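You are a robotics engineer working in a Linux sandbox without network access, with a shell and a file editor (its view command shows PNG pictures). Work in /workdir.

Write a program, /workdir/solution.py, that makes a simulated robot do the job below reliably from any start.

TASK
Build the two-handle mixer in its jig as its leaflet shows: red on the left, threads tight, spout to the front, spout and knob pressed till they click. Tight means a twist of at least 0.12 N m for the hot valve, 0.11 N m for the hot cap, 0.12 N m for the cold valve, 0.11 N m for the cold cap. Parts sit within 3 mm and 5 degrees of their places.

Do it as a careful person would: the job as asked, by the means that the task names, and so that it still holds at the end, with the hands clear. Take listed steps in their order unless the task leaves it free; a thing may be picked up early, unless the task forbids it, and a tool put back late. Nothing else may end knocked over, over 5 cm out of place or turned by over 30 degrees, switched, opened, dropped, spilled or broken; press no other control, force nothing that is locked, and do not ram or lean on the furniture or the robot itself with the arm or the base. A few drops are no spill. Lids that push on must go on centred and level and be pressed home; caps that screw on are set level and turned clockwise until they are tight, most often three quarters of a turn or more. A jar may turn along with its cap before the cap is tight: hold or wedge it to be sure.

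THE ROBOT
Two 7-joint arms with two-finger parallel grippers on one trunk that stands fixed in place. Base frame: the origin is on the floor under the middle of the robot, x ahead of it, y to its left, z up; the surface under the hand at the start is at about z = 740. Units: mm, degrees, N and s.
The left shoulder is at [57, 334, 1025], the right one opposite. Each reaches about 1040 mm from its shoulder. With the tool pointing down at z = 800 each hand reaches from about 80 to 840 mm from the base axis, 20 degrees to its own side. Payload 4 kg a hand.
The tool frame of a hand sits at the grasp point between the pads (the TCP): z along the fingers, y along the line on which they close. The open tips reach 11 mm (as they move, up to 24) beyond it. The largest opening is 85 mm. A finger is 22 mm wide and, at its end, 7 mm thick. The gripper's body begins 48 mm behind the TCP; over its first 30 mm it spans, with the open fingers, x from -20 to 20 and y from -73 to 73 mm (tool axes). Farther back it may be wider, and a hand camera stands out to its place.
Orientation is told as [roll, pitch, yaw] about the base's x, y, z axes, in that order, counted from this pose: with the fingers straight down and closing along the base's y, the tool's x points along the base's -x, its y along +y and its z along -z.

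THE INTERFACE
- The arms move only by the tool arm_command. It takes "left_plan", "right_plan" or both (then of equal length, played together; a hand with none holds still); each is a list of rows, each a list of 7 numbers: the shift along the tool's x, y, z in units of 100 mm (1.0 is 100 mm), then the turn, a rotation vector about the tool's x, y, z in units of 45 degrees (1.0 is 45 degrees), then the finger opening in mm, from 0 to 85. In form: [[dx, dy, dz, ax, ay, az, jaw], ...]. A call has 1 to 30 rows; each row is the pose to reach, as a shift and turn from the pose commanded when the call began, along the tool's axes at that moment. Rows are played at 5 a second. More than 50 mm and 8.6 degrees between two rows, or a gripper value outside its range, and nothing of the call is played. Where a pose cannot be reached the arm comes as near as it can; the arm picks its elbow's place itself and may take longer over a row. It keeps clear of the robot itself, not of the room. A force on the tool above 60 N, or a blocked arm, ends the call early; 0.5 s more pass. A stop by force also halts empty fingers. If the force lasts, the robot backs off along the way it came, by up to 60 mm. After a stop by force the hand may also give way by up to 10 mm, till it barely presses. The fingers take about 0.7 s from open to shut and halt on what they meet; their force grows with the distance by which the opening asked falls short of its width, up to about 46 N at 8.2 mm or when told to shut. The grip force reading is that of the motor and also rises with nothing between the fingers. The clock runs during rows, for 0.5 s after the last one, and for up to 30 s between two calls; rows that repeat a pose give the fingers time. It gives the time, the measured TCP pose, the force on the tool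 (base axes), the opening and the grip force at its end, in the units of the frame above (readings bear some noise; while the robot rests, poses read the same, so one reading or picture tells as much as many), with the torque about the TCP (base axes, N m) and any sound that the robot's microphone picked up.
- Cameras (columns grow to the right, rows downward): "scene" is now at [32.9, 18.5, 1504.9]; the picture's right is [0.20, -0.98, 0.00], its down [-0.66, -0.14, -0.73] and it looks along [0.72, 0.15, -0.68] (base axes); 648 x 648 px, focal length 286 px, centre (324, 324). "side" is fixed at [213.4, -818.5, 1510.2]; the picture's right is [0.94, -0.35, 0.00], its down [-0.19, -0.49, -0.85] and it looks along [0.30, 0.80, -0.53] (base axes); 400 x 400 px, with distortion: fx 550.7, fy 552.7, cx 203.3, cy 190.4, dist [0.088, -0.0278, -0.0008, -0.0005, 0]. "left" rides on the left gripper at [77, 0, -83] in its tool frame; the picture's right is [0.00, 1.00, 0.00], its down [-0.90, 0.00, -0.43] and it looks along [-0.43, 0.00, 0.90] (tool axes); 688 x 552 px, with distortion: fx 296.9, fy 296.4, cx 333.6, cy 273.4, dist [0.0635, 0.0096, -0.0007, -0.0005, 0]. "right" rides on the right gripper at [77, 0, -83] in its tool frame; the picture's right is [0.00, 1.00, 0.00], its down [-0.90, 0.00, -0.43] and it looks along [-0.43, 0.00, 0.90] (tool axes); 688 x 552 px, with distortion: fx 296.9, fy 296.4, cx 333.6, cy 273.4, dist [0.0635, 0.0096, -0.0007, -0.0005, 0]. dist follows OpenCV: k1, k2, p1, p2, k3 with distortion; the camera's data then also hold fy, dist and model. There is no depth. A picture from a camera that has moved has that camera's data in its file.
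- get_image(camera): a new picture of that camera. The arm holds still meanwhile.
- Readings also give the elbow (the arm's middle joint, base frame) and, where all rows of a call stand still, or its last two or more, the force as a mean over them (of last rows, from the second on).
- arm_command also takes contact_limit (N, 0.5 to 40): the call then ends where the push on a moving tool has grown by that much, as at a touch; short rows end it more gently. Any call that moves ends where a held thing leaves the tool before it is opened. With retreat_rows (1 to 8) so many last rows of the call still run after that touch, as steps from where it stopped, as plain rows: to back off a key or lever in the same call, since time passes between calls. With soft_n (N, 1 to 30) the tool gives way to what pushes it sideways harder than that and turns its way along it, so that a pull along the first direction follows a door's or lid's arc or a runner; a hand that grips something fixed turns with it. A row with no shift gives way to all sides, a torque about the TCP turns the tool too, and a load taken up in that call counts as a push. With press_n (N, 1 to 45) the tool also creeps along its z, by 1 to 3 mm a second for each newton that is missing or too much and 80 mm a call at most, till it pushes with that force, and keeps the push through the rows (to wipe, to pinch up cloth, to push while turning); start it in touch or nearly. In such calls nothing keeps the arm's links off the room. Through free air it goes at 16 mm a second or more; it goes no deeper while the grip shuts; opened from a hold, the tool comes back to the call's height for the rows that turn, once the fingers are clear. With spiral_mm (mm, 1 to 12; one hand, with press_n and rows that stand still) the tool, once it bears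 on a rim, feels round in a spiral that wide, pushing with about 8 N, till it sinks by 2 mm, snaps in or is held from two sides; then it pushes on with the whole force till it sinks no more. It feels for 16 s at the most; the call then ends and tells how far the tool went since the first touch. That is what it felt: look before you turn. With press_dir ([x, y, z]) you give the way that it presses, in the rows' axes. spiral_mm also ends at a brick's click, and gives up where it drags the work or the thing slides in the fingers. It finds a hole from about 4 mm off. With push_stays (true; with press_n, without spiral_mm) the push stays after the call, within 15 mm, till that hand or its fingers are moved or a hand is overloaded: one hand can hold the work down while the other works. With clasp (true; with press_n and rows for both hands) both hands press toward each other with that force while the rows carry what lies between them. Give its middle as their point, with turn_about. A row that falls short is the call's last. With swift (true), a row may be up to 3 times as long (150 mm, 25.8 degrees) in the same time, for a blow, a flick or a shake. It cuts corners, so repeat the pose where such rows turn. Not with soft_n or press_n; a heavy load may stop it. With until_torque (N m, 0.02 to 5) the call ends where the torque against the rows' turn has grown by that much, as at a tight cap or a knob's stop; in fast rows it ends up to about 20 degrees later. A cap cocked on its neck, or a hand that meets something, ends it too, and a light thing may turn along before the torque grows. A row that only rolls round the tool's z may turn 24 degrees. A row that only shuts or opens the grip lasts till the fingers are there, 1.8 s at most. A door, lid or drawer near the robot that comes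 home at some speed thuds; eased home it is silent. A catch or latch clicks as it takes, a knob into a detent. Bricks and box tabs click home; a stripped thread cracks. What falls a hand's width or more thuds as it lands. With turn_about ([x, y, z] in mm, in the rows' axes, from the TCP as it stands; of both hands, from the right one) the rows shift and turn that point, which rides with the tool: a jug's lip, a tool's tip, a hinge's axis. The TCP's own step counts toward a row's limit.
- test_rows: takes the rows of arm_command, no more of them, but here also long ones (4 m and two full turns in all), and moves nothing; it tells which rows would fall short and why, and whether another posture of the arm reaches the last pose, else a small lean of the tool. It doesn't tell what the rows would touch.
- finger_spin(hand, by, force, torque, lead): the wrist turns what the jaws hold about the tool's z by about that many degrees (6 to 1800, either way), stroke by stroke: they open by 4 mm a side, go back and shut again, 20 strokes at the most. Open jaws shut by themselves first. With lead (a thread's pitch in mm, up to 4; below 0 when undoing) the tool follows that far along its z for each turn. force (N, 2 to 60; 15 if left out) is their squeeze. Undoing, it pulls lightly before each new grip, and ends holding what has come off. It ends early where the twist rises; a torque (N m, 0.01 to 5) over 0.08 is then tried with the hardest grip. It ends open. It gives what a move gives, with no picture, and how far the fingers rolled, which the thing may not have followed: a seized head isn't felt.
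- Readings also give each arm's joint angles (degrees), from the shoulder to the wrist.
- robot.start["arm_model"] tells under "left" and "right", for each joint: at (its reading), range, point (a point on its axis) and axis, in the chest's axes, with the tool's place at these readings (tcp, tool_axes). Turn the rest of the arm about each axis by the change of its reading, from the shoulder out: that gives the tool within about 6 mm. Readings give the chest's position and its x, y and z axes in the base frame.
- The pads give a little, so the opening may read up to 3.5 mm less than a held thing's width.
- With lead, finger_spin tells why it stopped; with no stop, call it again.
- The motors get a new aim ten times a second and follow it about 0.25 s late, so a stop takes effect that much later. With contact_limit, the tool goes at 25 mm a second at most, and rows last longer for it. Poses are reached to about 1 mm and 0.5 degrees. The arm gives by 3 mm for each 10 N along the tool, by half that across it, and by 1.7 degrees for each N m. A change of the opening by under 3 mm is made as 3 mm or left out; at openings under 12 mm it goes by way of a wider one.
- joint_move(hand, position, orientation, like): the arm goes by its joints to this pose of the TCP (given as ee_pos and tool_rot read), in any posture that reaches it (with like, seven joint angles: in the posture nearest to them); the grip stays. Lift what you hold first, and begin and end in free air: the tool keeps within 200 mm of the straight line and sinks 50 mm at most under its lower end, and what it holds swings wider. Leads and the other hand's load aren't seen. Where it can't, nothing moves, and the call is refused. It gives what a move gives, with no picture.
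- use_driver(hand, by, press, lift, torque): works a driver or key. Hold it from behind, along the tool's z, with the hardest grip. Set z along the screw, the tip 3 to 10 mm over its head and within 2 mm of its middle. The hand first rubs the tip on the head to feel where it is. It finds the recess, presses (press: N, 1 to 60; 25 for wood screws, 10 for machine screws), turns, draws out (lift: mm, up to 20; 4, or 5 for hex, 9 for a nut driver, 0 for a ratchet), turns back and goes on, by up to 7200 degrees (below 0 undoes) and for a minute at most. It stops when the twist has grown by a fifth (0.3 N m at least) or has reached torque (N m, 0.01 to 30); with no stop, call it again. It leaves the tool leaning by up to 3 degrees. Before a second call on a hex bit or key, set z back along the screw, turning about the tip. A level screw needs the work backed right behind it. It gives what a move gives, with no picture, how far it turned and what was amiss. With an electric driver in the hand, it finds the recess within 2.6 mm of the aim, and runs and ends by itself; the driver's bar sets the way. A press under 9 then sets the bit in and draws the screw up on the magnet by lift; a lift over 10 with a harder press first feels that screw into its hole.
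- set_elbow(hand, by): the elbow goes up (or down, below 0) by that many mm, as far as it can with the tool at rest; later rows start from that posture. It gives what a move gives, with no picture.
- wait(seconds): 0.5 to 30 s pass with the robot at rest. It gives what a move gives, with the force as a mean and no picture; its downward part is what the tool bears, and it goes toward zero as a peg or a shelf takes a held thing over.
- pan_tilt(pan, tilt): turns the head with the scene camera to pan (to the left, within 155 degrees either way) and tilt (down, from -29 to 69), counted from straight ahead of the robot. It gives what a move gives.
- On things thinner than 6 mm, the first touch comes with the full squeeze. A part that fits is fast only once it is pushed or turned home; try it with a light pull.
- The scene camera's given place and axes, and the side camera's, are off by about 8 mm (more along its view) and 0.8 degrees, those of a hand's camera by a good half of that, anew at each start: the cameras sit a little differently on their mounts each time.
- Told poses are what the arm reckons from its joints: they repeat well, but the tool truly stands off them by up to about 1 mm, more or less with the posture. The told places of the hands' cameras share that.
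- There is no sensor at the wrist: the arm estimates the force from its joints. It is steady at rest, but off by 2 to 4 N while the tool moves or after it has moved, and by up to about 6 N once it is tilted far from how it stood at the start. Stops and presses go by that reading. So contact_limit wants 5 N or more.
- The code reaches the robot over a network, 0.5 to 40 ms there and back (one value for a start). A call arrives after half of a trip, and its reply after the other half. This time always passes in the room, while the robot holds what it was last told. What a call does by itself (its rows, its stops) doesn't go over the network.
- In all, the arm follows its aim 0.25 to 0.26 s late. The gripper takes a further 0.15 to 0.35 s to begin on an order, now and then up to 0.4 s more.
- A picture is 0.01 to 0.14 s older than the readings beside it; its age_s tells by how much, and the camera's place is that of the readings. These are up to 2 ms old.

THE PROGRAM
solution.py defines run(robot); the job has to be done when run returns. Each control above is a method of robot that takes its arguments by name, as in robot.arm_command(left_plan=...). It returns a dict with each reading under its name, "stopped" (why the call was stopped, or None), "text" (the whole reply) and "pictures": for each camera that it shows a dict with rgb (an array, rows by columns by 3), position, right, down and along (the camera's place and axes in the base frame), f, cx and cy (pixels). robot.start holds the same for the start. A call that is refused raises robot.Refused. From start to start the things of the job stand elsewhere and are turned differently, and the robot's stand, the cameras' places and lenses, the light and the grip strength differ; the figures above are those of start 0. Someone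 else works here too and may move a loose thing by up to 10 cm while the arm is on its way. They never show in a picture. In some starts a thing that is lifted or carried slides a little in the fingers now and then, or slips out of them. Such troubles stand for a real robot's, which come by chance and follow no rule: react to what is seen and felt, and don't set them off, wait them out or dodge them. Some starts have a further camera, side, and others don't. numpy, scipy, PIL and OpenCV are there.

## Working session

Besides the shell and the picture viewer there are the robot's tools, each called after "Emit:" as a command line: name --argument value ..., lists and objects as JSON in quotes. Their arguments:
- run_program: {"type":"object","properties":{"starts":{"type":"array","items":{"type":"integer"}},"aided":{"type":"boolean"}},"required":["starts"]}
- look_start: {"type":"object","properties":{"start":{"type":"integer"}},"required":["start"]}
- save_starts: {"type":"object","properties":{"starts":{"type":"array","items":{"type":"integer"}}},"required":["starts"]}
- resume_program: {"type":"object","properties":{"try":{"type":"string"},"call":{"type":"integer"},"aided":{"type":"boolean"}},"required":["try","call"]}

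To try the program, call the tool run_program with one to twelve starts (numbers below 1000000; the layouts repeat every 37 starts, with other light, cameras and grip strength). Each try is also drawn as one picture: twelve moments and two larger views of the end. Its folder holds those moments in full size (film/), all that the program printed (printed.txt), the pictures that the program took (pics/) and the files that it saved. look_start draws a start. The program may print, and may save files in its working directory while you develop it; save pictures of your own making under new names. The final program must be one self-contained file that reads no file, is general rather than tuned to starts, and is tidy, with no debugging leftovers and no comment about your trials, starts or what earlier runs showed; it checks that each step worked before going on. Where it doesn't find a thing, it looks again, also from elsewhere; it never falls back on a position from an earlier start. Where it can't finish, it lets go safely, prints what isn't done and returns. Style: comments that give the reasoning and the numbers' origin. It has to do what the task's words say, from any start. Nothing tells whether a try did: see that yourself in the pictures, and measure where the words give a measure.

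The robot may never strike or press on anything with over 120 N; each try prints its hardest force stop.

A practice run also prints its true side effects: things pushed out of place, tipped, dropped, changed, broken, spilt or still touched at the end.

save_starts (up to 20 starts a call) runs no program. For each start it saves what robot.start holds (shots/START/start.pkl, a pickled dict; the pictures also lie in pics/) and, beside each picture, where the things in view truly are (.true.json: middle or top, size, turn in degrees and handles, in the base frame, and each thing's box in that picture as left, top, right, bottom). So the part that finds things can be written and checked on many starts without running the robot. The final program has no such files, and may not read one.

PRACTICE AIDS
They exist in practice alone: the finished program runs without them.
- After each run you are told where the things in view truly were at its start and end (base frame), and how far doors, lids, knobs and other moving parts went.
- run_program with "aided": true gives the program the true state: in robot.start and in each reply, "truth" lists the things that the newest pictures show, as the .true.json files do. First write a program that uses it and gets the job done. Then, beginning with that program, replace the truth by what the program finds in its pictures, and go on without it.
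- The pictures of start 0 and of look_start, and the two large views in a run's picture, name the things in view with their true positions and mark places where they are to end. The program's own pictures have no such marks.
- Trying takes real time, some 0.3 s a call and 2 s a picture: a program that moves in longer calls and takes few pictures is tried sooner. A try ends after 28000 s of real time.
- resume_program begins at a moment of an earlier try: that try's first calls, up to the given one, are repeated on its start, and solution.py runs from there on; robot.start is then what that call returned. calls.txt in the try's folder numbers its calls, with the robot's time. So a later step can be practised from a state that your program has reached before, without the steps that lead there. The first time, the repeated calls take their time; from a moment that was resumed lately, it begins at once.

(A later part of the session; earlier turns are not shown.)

```bash
cd /workdir && ls && wc -l src/*.py zdev.py && cat mk.sh && cat zdev.py && free -m
```

```text
crop.py
dev.py
ed.py
ex1.py
ex2.py
lg.sh
lib0.py
meas.py
mk.sh
pics
runs
sh.sh
shots
solution.py
src
start0
t1.py
t10.py
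t11.py
t12.py
t13.py
t14.py
t15.py
t16.py
t17.py
t18.py
t19.py
t2.py
t20.py
t21.py
t2g.py
t3.py
t4.py
t5.py
t6.py
t7.py
t8.py
t9.py
tools_truth.py
tp.py
v
zdev.py
  325 src/a_base.py
  323 src/b_vision.py
  179 src/c_arm.py
  204 src/d_scene.py
  163 src/e_search.py
  182 src/f_plan.py
  115 src/g_steps.py
  464 src/h_job.py
   49 zdev.py
 2004 total
#!/bin/bash
cat src/[a-h]_*.py zdev.py > solution.py
if [ -n "$1" ]; then echo "_RESUME=('/workdir/runs/$1/tape.pkl',$2)" >> solution.py; fi
python -c "import ast;ast.parse(open('solution.py').read())"


# ---- development harness (not part of the final file) ----
import pickle as _pk, time as _tm, traceback as _tb, os as _os, glob as _gl
np.set_printoptions(precision=1, suppress=True, linewidth=200, legacy='1.25')
_run, _print = run, print
class _Proxy:
    def __init__(s, robot, tape=None):
        s._r=robot; s.Refused=robot.Refused; s.log=open('log.txt','w'); s.tape=[]; s.old=tape or []
        s.start=s.old[0][2] if s.old else robot.start
        s.tape.append(('start',{},s.start)); s.t0=_tm.process_time(); s.now=0; s.w0=_tm.time()
    def __getattr__(s, name):
        def call(**kw):
            n=len(s.tape)
            if n<len(s.old):
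                if s.old[n][0]!=name: raise RuntimeError(f'tape differs at {n}: {name} / {s.old[n][0]}')
                r=s.old[n][2]
            else:
                if s.now>_BUDGET: raise RuntimeError('budget')
                r=getattr(s._r,name)(**kw)
            s.now=r.get('time_s',s.now)
            s.tape.append((name,kw,r))
            h=kw.get('hand') or kw.get('camera') or ('left' if 'left_plan' in kw else 'right')
            if h in ('left','right') and h+'_ee_pos' in r:
                notes=[l[:150] for l in r['text'].split('\n') if not l.startswith(('left_','right_','time_s','chest','head pan')) and 'joints allow' not in l]
                rows=kw.get(h+'_plan',[]); o={k:v for k,v in kw.items() if not k.endswith('_plan') and k not in('hand','camera')}
                s.log.write(f"{n} t{r['time_s']} w{_tm.time()-s.w0:.0f} {h[0].upper()} {name[:5]}{len(rows) or ''} {o or ''} {r[h+'_ee_pos']} {r[h+'_tool_rot']} F{r[h+'_ft_force']} T{r[h+'_torque'][2]} g{r[h+'_finger_gap']} q{[round(q) for q in r[h+'_joint angles']]} e{[round(q) for q in r[h+'_elbow']]} {notes or ''}\n".replace(', ',','))
            else: s.log.write(f'{n} {name} {r["text"][:300]!r}\n')
            s.log.flush(); return r
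        return call
def _pack(tape):
    def pic(p): return dict(p,rgb=cv2.imencode('.png',np.ascontiguousarray(p['rgb']),[cv2.IMWRITE_PNG_COMPRESSION,1])[1])
    return [(n,k,dict(r,pictures={c:pic(p) for c,p in (r.get('pictures') or {}).items()})) for n,k,r in tape]
def _unpack(fn,upto=None):
    T=_pk.load(open(fn,'rb'))[:upto]
    for n,k,r in T:
        for p in r['pictures'].values(): p['rgb']=cv2.imdecode(p['rgb'],1)
    return T
_RESUME=None; _BUDGET=1300
def run(robot):
    global print
    P=_Proxy(robot,_unpack(_RESUME[0],_RESUME[1]+1) if _RESUME else None)
    def print(*a,**k):
        P.log.write('# '+' '.join(map(str,a))+'\n'); P.log.flush(); lines.append(' '.join(map(str,a)))
    lines=[]
    try: _run(P)
    except Exception: print(_tb.format_exc())
    _pk.dump(_pack(P.tape),open('tape.pkl','wb'))
    _print(lines[-1][-600:] if lines else '', f'| cpu {_tm.process_time()-P.t0:.0f}s')
               total        used        free      shared  buff/cache   available
Mem:            3984         364        3274          13         570        3619
Swap:              0           0           0
```

```bash
cd /workdir && cat src/a_base.py
```

```text
import itertools
from functools import cache, cached_property
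from typing import NamedTuple

import cv2
import numpy as np
from scipy import ndimage
from scipy.optimize import least_squares
from scipy.spatial import cKDTree

# ------------------------------------------------------------------------------------------
# Geometry. Millimetres and degrees; a pose is a 4 x 4 matrix.
# ------------------------------------------------------------------------------------------
X, Y, Z = np.eye(3)


def unit(v):
    return v / (np.linalg.norm(v, axis=-1, keepdims=True) + 1e-12)


def shifted(x=0.0, y=0.0, z=0.0):
    pose = np.eye(4)
    pose[:3, 3] = x, y, z
    return pose


def turned(axis, degrees=1.0):
    """The turn by the rotation vector axis * degrees."""
    pose = np.eye(4)
    pose[:3, :3] = cv2.Rodrigues(np.radians(np.asarray(axis, float) * degrees))[0]
    return pose


def turned_about(point, axis, degrees=1.0):
    return shifted(*point) @ turned(axis, degrees) @ shifted(*-np.asarray(point))


def rotation_vector(pose):
    return np.degrees(cv2.Rodrigues(np.ascontiguousarray(pose[:3, :3]))[0].ravel())


def apply(pose, points):
    return np.asarray(points) @ pose[:3, :3].T + pose[:3, 3]


def angle(a, b):
    return np.degrees(np.arccos(min(max(a @ b / np.sqrt((a @ a) * (b @ b)), -1.0), 1.0)))


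def swing(a, b):
    """The shortest turn that takes direction a to direction b."""
    return turned(unit(np.cross(a, b)), angle(a, b))


def heading(v):
    return np.degrees(np.arctan2(v[1], v[0]))


def wrap(degrees, period=360.0):
    return (degrees + period / 2) % period - period / 2


def tilt(pose):
    return angle(pose[:3, 2], Z)


inv = np.linalg.inv

# ------------------------------------------------------------------------------------------
# Shapes. The sizes were measured in close pictures taken with a calibrated hand camera.
# ------------------------------------------------------------------------------------------
# PLAIN has no colour to go by; VAGUE has no edge sharp enough to fit either.
CHROME, BRASS, RED, BLUE, WHITE, WOOD, HOLE, LETTER, PLAIN, VAGUE = range(10)


def lathe(profile, material, place=np.eye(4), facets=36):
    """Rings of a turned solid. A profile point is (r, z) or (r, z, material from here on);
    r < 0 stands for a hexagon with that distance to its flats."""
    phi = np.arange(facets) * 360.0 / facets
    circle = np.stack([np.cos(np.radians(phi)), np.sin(np.radians(phi)), 0 * phi], 1)
    hexagon = circle / np.cos(np.radians(wrap(phi, 60)))[:, None]
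    rings, materials = [], []
    for r, z, *change in profile:
        material = change[0] if change else material
        rings.append(apply(place, (circle * r if r >= 0 else hexagon * -r) + z * Z))
        materials.append(material)
    return rings, materials


def block(depth, width, bottom, top, material, corner=0.0, place=np.eye(4), hollow=0.0):
    """Rings of a box, with its upright corners rounded; the middle of its top may be left out."""
    half = np.array([depth, width]) / 2
    corners = half * [[1, -1], [1, 1], [-1, 1], [-1, -1], [1, -1]]
    line = np.vstack([np.linspace(a, b, int(np.linalg.norm(b - a) / 4), endpoint=False)
                      for a, b in zip(corners, corners[1:])])
    if corner:
        core = np.clip(line, corner - half, half - corner)
        line = core + corner * unit(line - core)
    rings = [apply(place, np.c_[line * scale, np.full(len(line), z)])
             for scale, z in ((hollow, bottom), (1, bottom), (1, top), (hollow, top))]
    return rings, [material] * 4


class Shape:
    """A surface made of sheets of rings: its faces, its possible edges and its voxels."""

    VOXEL = 0.8

    def __init__(self, *sheets, opaque=True):
        faces, edges, self.grids, self.opaque = [], [], [], opaque
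        for rings, materials in sheets:
            grid, paint = [rings[0]], []
            for a, b, material in zip(rings, rings[1:], materials):
                steps = int(np.ceil(np.linalg.norm(b - a, axis=1).max() / 3))
                grid += list(np.linspace(a, b, steps + 1)[1:])
                paint += [material] * steps
            grid = np.array(grid)
            self.grids.append(grid)
            ahead = np.roll(grid, -1, 1)
            area = np.cross(ahead[:-1] - grid[1:], ahead[1:] - grid[:-1]) / 2
            normal = unit(area)
            paint = np.broadcast_to(np.array(paint)[:, None, None], normal.shape[:2] + (1,))
            middle = (grid[1:] + grid[:-1] + ahead[1:] + ahead[:-1]) / 4
            faces.append(np.dstack([middle, area, paint]).reshape(-1, 7))
            # Each edge with its ends, its two faces and their materials: round, then along.
            edges.append(np.dstack([grid[1:-1], ahead[1:-1], normal[:-1], normal[1:],
                                    paint[:-1], paint[1:]]).reshape(-1, 14))
            edges.append(np.dstack([grid[:-1], grid[1:], np.roll(normal, 1, 1), normal,
                                    paint, paint]).reshape(-1, 14))
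        faces, edges = np.vstack(faces), np.vstack(edges)
        self.points, self.paint = faces[:, :3], faces[:, 6].astype(int)
        self.normals, self.areas = unit(faces[:, 3:6]), np.linalg.norm(faces[:, 3:6], axis=1)
        edges = edges[(edges[:, 12:] != VAGUE).any(1)]
        self.edge_points = (edges[:, :3] + edges[:, 3:6]) / 2
        self.edge_steps = edges[:, 3:6] - edges[:, :3]
        self.edge_faces = edges[:, 6:12].reshape(-1, 2, 3)
        self.creased = ((self.edge_faces.prod(1).sum(1) < np.cos(np.radians(25)))
                        | (edges[:, 12] != edges[:, 13]) & (edges[:, 13] != LETTER))
        vertices = np.vstack([grid.reshape(-1, 3) for grid in self.grids])
        self.low, self.high = vertices.min(0), vertices.max(0)
        self.centre = (self.low + self.high) / 2
        self.radius = np.linalg.norm(vertices - self.centre, axis=1).max()
        # One vertex for each 2.5 mm cell is dense enough to test clearances.
        self.cloud = vertices[np.unique(np.round(vertices / 2.5), axis=0, return_index=True)[1]]
        self.sample = self.cloud[np.linspace(0, len(self.cloud) - 1, 48).astype(int)]

    @cached_property
    def voxels(self):
        solid = np.zeros(((self.high - self.low) / self.VOXEL).astype(int) + 4, bool)
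        for grid in self.grids:
            closed = np.concatenate([grid, grid[:, :1]], 1).astype(np.float32)
            dense = cv2.resize(closed, None, fx=8, fy=6).reshape(-1, 3)
            solid[tuple(((dense - self.low) / self.VOXEL + 1.5).astype(int).T)] = True
        return ndimage.binary_fill_holes(solid)

    def hides(self, points, eye):
        """Which of the points (in the shape's frame) this solid hides from the eye."""
        ray = unit(eye - points)
        with np.errstate(divide="ignore", invalid="ignore"):
            ends = np.stack([(self.low - points) / ray, (self.high - points) / ray])
        enter, leave = np.maximum(ends.min(0).max(1), 0.5), ends.max(0).min(1)
        hidden = (leave > enter) & self.opaque
        if hidden.any():
            steps = np.linspace(enter[hidden], leave[hidden], int(min(self.radius, 40)) + 10)
            cells = (points[hidden] + steps[..., None] * ray[hidden] - self.low) / self.VOXEL + 1.5
            hidden[hidden] = self.voxels[tuple(cells.astype(int).T)].any(1)
        return hidden

    def outline(self, eye):
        """Indices of the edges that show from the eye: creases and the silhouette."""
        facing = np.einsum("nij,nj->ni", self.edge_faces, eye - self.edge_points) > 0
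        drawn = np.flatnonzero((facing[:, 0] != facing[:, 1]) | (facing[:, 0] & self.creased))
        lifted = self.edge_points[drawn] + 1.2 * unit(self.edge_faces[drawn].sum(1))
        return drawn[~self.hides(lifted, eye)]


def valve_shape(colour):
    return Shape(lathe([(0, 0), (8, 0), (9, 1), (9, 12), (-11, 12), (-11, 21, colour), (-11, 32),
                        (6.5, 32), (6.5, 37.7), (3.8, 37.7, BRASS), (3.8, 57), (2.6, 57),
                        (2.6, 66.2), (1.8, 67), (0, 67)], BRASS))


def cap_shape(colour):
    return Shape(lathe([(0, 0), (3.3, 0, colour), (12, 0), (12, 13), (10.6, 15), (4, 15, LETTER),
                        (0, 15)], HOLE))


def handle_shape():
    hub = lathe([(4.3, 1.2), (5.5, 0), (11, 0), (11, 20), (5.5, 20), (4.3, 18.8), (4.3, 1.2)],
                CHROME)
    arm = [(0, 9), (3.5, 9)] + [(5.5 * np.sin(phi), 23.5 - 5.5 * np.cos(phi))
                                for phi in np.linspace(0.69, np.pi, 9)]
    return Shape(hub, *(lathe(arm, CHROME, shifted(z=10) @ turned(Z, spin) @ turned(Y, 90), 16)
                        for spin in (0, 90, 180, 270)))


def spout_shape():
    """Spigot, collar and riser on the z axis; a half circle towards x; the nozzle."""
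    rings, materials = lathe([(0, 0), (8, 0), (9, 1), (9, 26, CHROME), (16, 26), (16, 29),
                              (9, 37), (9, 113)], BRASS, facets=24)
    tube = rings[-1]
    rings += [apply(turned_about((45, 0, 113), Y, bend), tube) for bend in range(6, 181, 6)]
    nozzle, _ = lathe([(9, 118), (10.7, 118), (10.7, 133), (0, 133)], CHROME,
                      turned_about((45, 0, 113), Y, 180), 24)
    rings += nozzle
    return Shape((rings, materials + [CHROME] * (len(rings) - len(materials))))


def tube(x, y, outer, inner, bottom, top, material):
    return lathe([(inner, bottom), (outer, bottom), (outer, top), (inner, top), (inner, bottom)],
                 material, shifted(x, y))


TABLE_TOP = 740.0
# The work frame lies on the board's top, under the spout's hub; x points to the back.
BOARD_LOW, BOARD_HIGH = np.array([-120.0, -340.0]), np.array([200.0, 340.0])
BOARD_THICKNESS = 10.0
PORT_Y, PORT_TOP, PLATE_TOP, HUB_TOP = 51.0, 70.0, 56.0, 86.0
GUIDE_X, GUIDE_TOP = 35.0, 68.0
HOT_HOLDER, COLD_HOLDER = (-65.0, 140.0), (-65.0, -140.0)
ROD_STAND, SPOUT_STAND = (130.0, -150.0), (140.0, 140.0)


def fixture_shapes():
    """What is fixed to the board: the body in its jig, and the parts' wooden holders."""
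    def socket(x, y, outer, mouth, bore, top, material, sides):
        return lathe([(0, 38), (outer, 38, sides), (outer, top, material), (mouth, top, VAGUE),
                      (bore, top - mouth + bore), (bore, 40), (0, 40)], VAGUE, shifted(x, y))

    sheets = {
        "hot port": socket(0, PORT_Y, 14.5, 10.6, 9.5, PORT_TOP, BRASS, BRASS),
        "cold port": socket(0, -PORT_Y, 14.5, 10.6, 9.5, PORT_TOP, BRASS, BRASS),
        "hot holder": tube(*HOT_HOLDER, 17, 9.5, 0, 13, WOOD),
        "cold holder": tube(*COLD_HOLDER, 17, 9.5, 0, 13, WOOD),
        "rod stand": tube(*ROD_STAND, 10, 3, 0, 24, WOOD),
        "spout stand": tube(*SPOUT_STAND, 17, 9.5, 0, 24, WOOD),
        "hub": socket(0, 0, 16, 10.7, 9.5, HUB_TOP, CHROME, VAGUE),
        "guide": socket(GUIDE_X, 0, 7.5, 4.2, 3, GUIDE_TOP, CHROME, VAGUE),
        "jig": block(50, 170, 0, 36, WOOD),
        "plate": block(51, 159, 36, PLATE_TOP, VAGUE, corner=14),
        "hot peg": tube(25, 160, 3.5, 0.1, 0, 12, VAGUE),
        "cold peg": tube(25, -160, 3.5, 0.1, 0, 12, VAGUE),
    }
    return {name: Shape(sheet) for name, sheet in sheets.items()}


SHAPES = {
    "hot valve": valve_shape(RED),
    "cold valve": valve_shape(BLUE),
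    "shroud": Shape(lathe([(19.5, 0), (21.7, 0), (19, 32.3), (16, 38), (7, 38), (7, 36), (15, 36),
                           (17, 32), (19.5, 0)], CHROME)),
    "handle": handle_shape(),
    "hot cap": cap_shape(RED),
    "cold cap": cap_shape(BLUE),
    "rod": Shape(lathe([(0, 0), (2.5, 0), (2.5, 81), (5, 81), (5, 85), (2.5, 85), (2.5, 94),
                        (1.5, 95), (0, 95)], CHROME, facets=20)),
    "knob": Shape(lathe([(0, 10), (2.8, 10), (2.8, 0), (7.5, 0), (7.5, 15.5), (4, 20), (0, 20)],
                        WHITE, facets=24)),
    "ring": Shape(lathe([(16.8, 1), (17.8, 0), (21, 0), (21, 16), (17.8, 16), (16.8, 15),
                         (16.8, 1)], CHROME, facets=48)),
    "spout": spout_shape(),
}
FIXTURES = fixture_shapes()
BOARD = Shape(block(*BOARD_HIGH - BOARD_LOW, -BOARD_THICKNESS, 0, PLAIN, hollow=0.99,
                    place=shifted(*(BOARD_LOW + BOARD_HIGH) / 2)), opaque=False)
# The leaflet leans on the wall behind the board; it is taken wider than it is.
LEAFLET = np.array([(225 + 0.55 * z, y, z) for y in range(-300, 301, 10) for z in range(0, 270, 10)])


class Thing:
    """A shape at a pose. Its tag stays the same wherever it is put."""

    def __init__(self, kind, pose, shape=None, tag=None):
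        self.kind, self.pose, self.shape = kind, pose, shape or SHAPES[kind]
        self.tag = tag or object()

    def at(self, pose):
        return Thing(self.kind, pose, self.shape, self.tag)

    @property
    def centre(self):
        return apply(self.pose, self.shape.centre)

    @property
    def cloud(self):
        return apply(self.pose, self.shape.cloud)

    @property
    def sample(self):
        return apply(self.pose, self.shape.sample)


# ------------------------------------------------------------------------------------------
# The hand, in its tool frame, as measured in pictures taken by the other hand.
# ------------------------------------------------------------------------------------------
CAMERA_IN_TOOL = np.array([77.0, 0.0, -83.0])
PAD_HALF_WIDTH, PAD_LENGTH = 11.0, 37.0


def tip_reach(opening):
    """How far the tips stand beyond the TCP: the fingers swing on 57 mm links, which gives
    the stated 11 mm when open and 24 mm when nearly shut."""
    return np.sqrt(57.15 ** 2 - (opening / 2 - 5.4) ** 2) - 32.5


def hand_boxes(opening):
    """The hand as boxes [low, high] for y >= 0; the other half is their mirror image."""
    y, tip = opening / 2, tip_reach(opening)
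    return np.array([
        [(-11, y, tip - 38), (11, y + 7, tip)],                     # pad
        [(-9, y + 7, tip - 38), (9, y + 14.5, tip - 6)],            # finger behind the pad
        [(-14, y + 1, tip - 54), (14, y + 31, tip - 38)],           # knuckle
        [(-18, y * 0.7, -48), (18, min(y + 43, 76), tip - 54)],     # links
        [(-20, 0, -100), (20, min(y + 56, 76), -48)],               # palm
        [(-42, 0, -350), (42, 42, -98)],                            # wrist
        [(-56, 0, -120), (-30, 20, -83)],                           # plug
        [(30, 0, -128), (98, 14, -83)],                             # camera and its bracket
        [(30, 0, -168), (80, 47, -136)],                            # the arm's sensor head
    ], float)


def both_halves(boxes):
    mirrored = boxes.copy()
    mirrored[:, :, 1] = -boxes[:, ::-1, 1]
    return np.concatenate([boxes, mirrored])
```

```bash
cd /workdir && cat src/b_vision.py
```

```text
# ------------------------------------------------------------------------------------------
# Vision. Chrome mirrors whatever is near, so things are known by their edges: a shape is laid
# over several pictures at once, and colour only tells the painted parts from each other.
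# ------------------------------------------------------------------------------------------
DIRECTIONS = 8     # edge directions that the search tells apart
SEARCH_STEP = 2.0  # and the places


def screened(points, eye, things):
    """Which of the points the things hide from the eye."""
    hidden = np.zeros(len(points), bool)
    if len(points):
        rays = unit(eye - points)
        for thing in things:
            aside = np.linalg.norm(np.cross(thing.centre - points, rays), axis=1)
            if aside.min() < thing.shape.radius:
                local = inv(thing.pose)
                hidden |= thing.shape.hides(apply(local, points + 1.5 * rays), apply(local, eye))
    return hidden


class View:
    """A picture from a hand's camera, or from the head's if no arm is given."""

    def __init__(self, picture, arm=None):
        self.arm = arm
        self.tool, self.opening = (arm.pose, arm.gap) if arm else (None, None)
        self.rgb = np.ascontiguousarray(picture["rgb"])
        self.size = np.array(self.rgb.shape[1::-1])
        self.focal = np.array([picture["f"], picture.get("fy", picture["f"])])
        self.middle = np.array([picture["cx"], picture["cy"]]) - 0.5  # told from a pixel's corner
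        self.distortion = picture.get("dist", np.zeros(5))
        self.told = shifted(*picture["position"])
        self.told[:3, :3] = np.stack([picture[axis] for axis in ("right", "down", "along")], 1)

    @property
    def camera(self):
        return self.told @ self.arm.mount if self.arm else self.told

    def pixels(self, points):
        """Where points given in the camera's frame show."""
        k1, k2, p1, p2, _ = self.distortion
        depth = np.maximum(points[..., 2], 1.0)
        x, y = np.clip(points[..., 0] / depth, -3, 3), np.clip(points[..., 1] / depth, -3, 3)
        r2 = x * x + y * y
        grow = 1 + k1 * r2 + k2 * r2 * r2
        return self.middle + self.focal * np.stack(
            [x * grow + 2 * p1 * x * y + p2 * (r2 + 2 * x * x),
             y * grow + 2 * p2 * x * y + p1 * (r2 + 2 * y * y)], -1)

    def project(self, points):
        return self.pixels(apply(inv(self.camera), points))

    def shows(self, points, margin=None):
        """Which points lie in the picture and not behind the hand."""
        uv = self.project(points)
        border = 6 + (margin or 0)
        inside = ((uv > border) & (uv < self.size - 1 - border)).all(-1)
        to_tool = inv(self.tool)
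        eye = apply(to_tool, self.camera[:3, 3])
        rays = apply(to_tool, points) - eye + 1e-9
        margin = self.arm.mount_doubt if margin is None else margin
        for low, high in both_halves(hand_boxes(self.opening)[:5]):
            ends = np.stack([(low - margin - eye) / rays, (high + margin - eye) / rays])
            enter, leave = ends.min(0).max(-1), ends.max(0).min(-1)
            inside &= ~((enter < leave) & (enter < 1) & (leave > 0))
        return inside

    @cached_property
    def image(self):
        """The square root evens out the contrast between shadow and light."""
        return cv2.GaussianBlur(16 * np.sqrt(self.rgb.astype(np.float32) + 4), (0, 0), 0.8)

    @cached_property
    def gradient(self):
        """Size and direction of the colour gradient."""
        smooth = cv2.GaussianBlur(self.image, (0, 0), 0.6)
        gx, gy = (cv2.Sobel(smooth, -1, *order) / 8 for order in ((1, 0), (0, 1)))
        xx, yy, xy = (gx * gx).sum(2), (gy * gy).sum(2), (gx * gy).sum(2)
        size = np.sqrt((xx + yy + np.hypot(xx - yy, 2 * xy)) / 2)
        return size, np.arctan2(2 * xy, xx - yy) / 2

    @cached_property
    def grain(self):
        """Most of a picture is bare board or table, so the median gradient is its noise."""
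        return max(float(np.median(self.gradient[0][:self.size[1] // 2])), 0.6)

    @cached_property
    def edges(self):
        """Thin edges, from 0 (grain, soft shadows) to 1 (sharp and clear)."""
        size, direction = self.gradient
        u, v = np.meshgrid(*(np.arange(n, dtype=np.float32) for n in self.size))
        du, dv = np.cos(direction), np.sin(direction)
        beside = {k: cv2.remap(size, u + k * du, v + k * dv, cv2.INTER_LINEAR)
                  for k in (-3, -1, 1, 3)}
        height = (size - np.minimum(beside[-3], beside[3])) / self.grain
        crest = (size >= beside[-1]) & (size > beside[1])
        return (crest * np.clip((height - 1.5) / 3, 0, 1)).astype(np.float32)

    @cached_property
    def edge_maps(self):
        """For each direction, how near an edge of about that direction is, from 0 to 255.
        The slack is what SEARCH_STEP makes in pixels on the table."""
        slack = np.clip(SEARCH_STEP * 0.8 * self.focal[0] / (self.camera[2, 3] - TABLE_TOP), 1.5, 3.5)
        reach = np.arange(-int(2 * slack), int(2 * slack) + 1)
        maps = []
        for k in range(DIRECTIONS):
            agree = np.cos(self.gradient[1] - k * np.pi / DIRECTIONS) ** 2
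            found = (255 * self.edges * np.clip((agree - 0.72) / 0.2, 0, 1)).astype(np.uint8)
            for axis in (0, 1):
                fading = [cv2.convertScaleAbs(found, alpha=np.exp(-0.5 * (d / slack) ** 2))
                          for d in reach]
                found = np.max([np.roll(image, d, axis) for image, d in zip(fading, reach)], 0)
            maps.append(found)
        return np.array(maps)

    @cached_property
    def paint_maps(self):
        """For each material, the pixels that have its colour. Colours are logarithms of red and
        blue over green, less the board's, which takes out the light's and the camera's cast.
        So measured, the table and the knob lie at (0.1, -0.2), wood at (0.3, -0.5), brass at
        (0.35, -1.2), red at (1.3, -0.3) and blue at (-0.5, 0.5); the limits lie between."""
        r, g, b = cv2.split(np.log((cv2.GaussianBlur(self.rgb, (0, 0), 0.8) + np.float32(3))
                                   / (self.arm.board_colour + 3).astype(np.float32)))
        x, y = r - g, b - g
        red = x + 0.45 * y > 0.25
        blue = (y > 0.2) | ((y > 0.03) & (y + 0.6 * x > 0.09))
        grey = ~red & ~blue & (y > -0.36)
        # A cap's white letter is a thin stroke in which even the weakest channel is bright.
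        weakest = np.log(self.rgb.min(2) + np.float32(10))
        stroke = cv2.morphologyEx(weakest, cv2.MORPH_TOPHAT, np.ones((11, 11))) > 0.5
        letter = ndimage.maximum_filter(stroke, 9)
        maps = {HOLE: ~letter, LETTER: letter, CHROME: grey, BRASS: ~red & (y < -0.55), RED: red, BLUE: blue,
                WHITE: grey & (y < -0.07) & (g > -0.45), WOOD: ~red & (y < -0.3) & (y > -0.8)}
        return np.array([maps[material] for material in sorted(maps)], np.uint8) * 255

    def strangeness(self, known, points):
        """How many edges that the known things don't account for lie round each point: their
        length in a square of 30 mm, in units of its side."""
        edges = self.edges.copy()
        for thing in known:
            cloud = apply(inv(self.camera) @ thing.pose, thing.shape.cloud)
            uv = self.pixels(cloud[cloud[:, 2] > 30]).astype(np.int32)
            for u, v in uv[((uv > -5) & (uv < self.size + 5)).all(1)].tolist():
                cv2.circle(edges, (u, v), 4, 0, -1)
        total = cv2.integral(edges)
        half = 15 * self.focal[0] / np.linalg.norm(points - self.camera[:3, 3], axis=1)[:, None]
        (u0, v0), (u1, v1) = (np.clip(self.project(points) + d, 0, self.size).astype(int).T
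                              for d in (-half, half))
        return (total[v1, u1] - total[v0, u1] - total[v1, u0] + total[v0, u0]) / (2 * half[:, 0])

    def sample(self, image, uv):
        u, v = np.clip(np.round(uv), 0, self.size - 1).astype(int).T
        return image[v.T, u.T]

    def hidden(self, points, others):
        return ~self.shows(points) | screened(points, self.camera[:3, 3], others)

    def outline(self, thing, others=()):
        """The thing's visible edge points (in its own frame), their pixels, the edges' normals
        in the picture, and their lengths in pixels."""
        shape = thing.shape
        drawn = shape.outline(apply(inv(thing.pose), self.camera[:3, 3]))
        drawn = drawn[~self.hidden(apply(thing.pose, shape.edge_points[drawn]), others)]
        points = shape.edge_points[drawn]
        to_camera = inv(self.camera) @ thing.pose
        uv = self.pixels(apply(to_camera, points))
        step = 2 * (self.pixels(apply(to_camera, points + shape.edge_steps[drawn] / 2)) - uv)
        return points, uv, unit(step[:, ::-1] * [-1, 1]), np.linalg.norm(step, axis=1)

    def nearest_edges(self, uv, normals, reach):
        """For each pixel the offset along its normal to the likeliest edge within reach, and
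        how clear (0 to 1) that edge is."""
        offsets = np.arange(-reach - 3, reach + 3.01, 0.5)
        lines = uv[:, None] + offsets[:, None] * normals[:, None]
        along = (normals[:, ::-1] * [-1, 1])[:, None]
        rows = [cv2.remap(self.image, (lines + k * along).astype(np.float32), None,
                          cv2.INTER_CUBIC, borderMode=cv2.BORDER_REPLICATE) for k in (-1.5, 0, 1.5)]
        profile = sum(rows) / 3
        slope = np.linalg.norm(profile[:, 2:] - profile[:, :-2], axis=2)
        sideways = np.linalg.norm(rows[2] - rows[0], axis=2)[:, 5:-5] / 3
        left, mid, right = slope[:, 3:-5], slope[:, 4:-4], slope[:, 5:-3]
        height = (mid - np.minimum(slope[:, :-8], slope[:, 8:])) / self.grain
        clear = (np.clip((height - 1.0) / 3, 0, 1) * (mid >= left) * (mid > right)
                 * np.clip(2 - 3.5 * sideways / (mid + 1e-6), 0, 1))
        offsets = offsets[5:-5] + 0.25 * (left - right) / np.minimum(left - 2 * mid + right, -1e-6)
        pick = np.argmax(clear * mid ** 0.3 * np.exp(-np.minimum((offsets / reach) ** 2, 9)), 1)
        index = np.arange(len(uv))
        return offsets[index, pick], clear[index, pick]


def solve(things, views, to_camera, x, spread, reaches, update, others):
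    """Edge fit of parameters x, which are expected within the spread of 0. The things are given
    in one frame, which to_camera(x, view) takes to a camera's and update(x) to the base's.
    Each round looks for edges within a shorter reach."""
    spread = np.asarray(spread, float)
    for reach in reaches:
        pairs, frame = [], update(x)
        for thing, view in itertools.product(things, views):
            placed = thing.at(frame @ thing.pose)
            points, uv, normals, length = view.outline(
                placed, [other for other in others if other.tag is not thing.tag])
            if len(points):
                offset, clear = view.nearest_edges(uv, normals, reach)
                pairs.append((view, apply(thing.pose, points), uv + offset[:, None] * normals,
                              normals, clear * np.minimum(length, 5) / 5))
        if not pairs:
            break

        def misses(x):
            return np.concatenate([
                ((view.pixels(apply(to_camera(x, view), points)) - edge) * normals).sum(1)
                for view, points, edge, normals, _ in pairs])

        trust = np.concatenate([pair[-1] for pair in pairs])
        miss = misses(x)
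        slopes = np.stack([(misses(x + 0.01 * e) - miss) / 0.01 for e in np.eye(len(x))], 1)
        step = np.zeros(len(x))
        for _ in range(6):  # reweighted least squares: stray edges lose their say
            weight = trust / (1 + ((miss + slopes @ step) / (0.3 * reach)) ** 2)
            step = -np.linalg.solve(slopes.T * weight @ slopes + np.diag(spread ** -2),
                                    slopes.T @ (weight * miss) + x / spread ** 2)
        x = x + step
    update(x)
    return x


def refine(thing, views, others=(), spread=(5, 5, 5, 10, 10, 10), reaches=(4, 3, 2, 1.5, 1.5),
           axes=np.eye(4)):
    """The thing moved to where it fits the pictures best. spread is how far it may be off,
    along and about the given axes through its centre."""
    pivot = axes.copy()
    pivot[:3, 3] = thing.centre
    rest = inv(pivot) @ thing.pose
    to_view = {view: inv(view.camera) for view in views}

    def pose(x):
        return pivot @ shifted(*x[:3]) @ turned(x[3:]) @ rest

    x = solve([thing.at(np.eye(4))], views, lambda x, view: to_view[view] @ pose(x), np.zeros(6),
              spread, reaches, pose, others)
    return thing.at(pose(x))


def agreement(thing, views, others=()):
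    """The share of the thing's visible outline that has an edge under it."""
    others = [other for other in others if other.tag is not thing.tag]
    found = total = 0.0
    for view in views:
        points, uv, normals, length = view.outline(thing, others)
        if len(points):
            offset, clear = view.nearest_edges(uv, normals, 2.0)
            found += length @ (clear * np.exp(-np.minimum((offset / 1.3) ** 2, 9)))
            total += length.sum()
    return found / max(total, 40.0)  # under 40 pixels of outline prove little


def likeness(thing, views, others=()):
    """The agreement of the outline, lessened by the share of the surface that is off colour."""
    others = [other for other in others if other.tag is not thing.tag]
    right = []
    for view in views:
        eye = apply(inv(thing.pose), view.camera[:3, 3]) - thing.shape.centre
        _, _, faces, paint = sketch(thing.shape, tuple(np.round(8 * unit(eye))))
        faces = apply(thing.pose, faces)
        seen = ~view.hidden(faces, others)
        u, v = np.round(view.project(faces[seen])).astype(int).T
        right += list(view.paint_maps[paint[seen], v, u] / 255)
    return agreement(thing, views, others) * sum(right) / max(len(right), 4)


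@cache
def sketch(shape, direction):
    """A few points of the outline as seen from a direction, the edges' ways there, and a few
    points of the surface with their paint."""
    eye = shape.centre + 250 * unit(np.array(direction))
    drawn = shape.outline(eye)
    facing = (shape.normals * unit(eye - shape.points)).sum(1)
    faces = np.flatnonzero((facing > 0.3) & (shape.paint < PLAIN))
    faces = faces[~shape.hides(shape.points[faces] + 1.2 * shape.normals[faces], eye)]
    length = np.linalg.norm(np.cross(shape.edge_steps[drawn], unit(eye - shape.centre)), axis=1)

    def spread(indices, weights, count):
        total = np.cumsum(weights)
        return indices[np.searchsorted(total, (np.arange(count) + 0.5) / count * total[-1])]

    area, paint = (facing * shape.areas)[faces], shape.paint[faces]
    drawn = spread(drawn, length, 64)
    faces = spread(faces, area / np.bincount(paint, area)[paint], 24)  # each paint counts alike
    return shape.edge_points[drawn], shape.edge_steps[drawn], shape.points[faces], shape.paint[faces]


def slide(shape, poses, views, reach):
    """Slide the shape over the table from each pose, by up to reach either way.
    Returns each pose's best score and that pose moved to its best place."""
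    steps = np.arange(-reach, reach + 0.1, SEARCH_STEP)
    shifts = np.stack(np.meshgrid(steps, steps, [0.0]), -1).reshape(-1, 3)
    centre = apply(poses[0], shape.centre)
    edge_score = paint_score = 0.0
    for view in views:
        width, area = view.size[0], view.size.prod()
        to_camera = inv(view.camera) @ poses
        eyes = np.round(8 * unit(inv(to_camera)[:, :3, 3] - shape.centre))
        points, ways, faces, paint = map(np.array, zip(*(sketch(shape, tuple(eye)) for eye in eyes)))
        uv, ahead, face_uv = (
            view.pixels(local @ to_camera[:, :3, :3].transpose(0, 2, 1) + to_camera[:, None, :3, 3])
            for local in (points, points + ways / 2, faces))
        way = ahead - uv
        sector = np.round(np.arctan2(way[..., 0], -way[..., 1]) / np.pi * DIRECTIONS) % DIRECTIONS
        moves = (np.round(view.project(centre + shifts) - view.project(centre)) @ (1, width))

        def mean_of(maps, layer, pixels):
            index = (layer * area + np.round(pixels) @ (1, width)).astype(np.int32)
            return maps.take(index[..., None] + moves.astype(np.int32), mode="clip").mean(1) / 255

        edge_score += mean_of(view.edge_maps, sector, uv) / len(views)
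        paint_score += mean_of(view.paint_maps, paint, face_uv) / len(views)
    score = edge_score * paint_score ** 2
    best = poses.copy()
    best[:, :3, 3] += shifts[score.argmax(1)]
    return score.max(1), best
```

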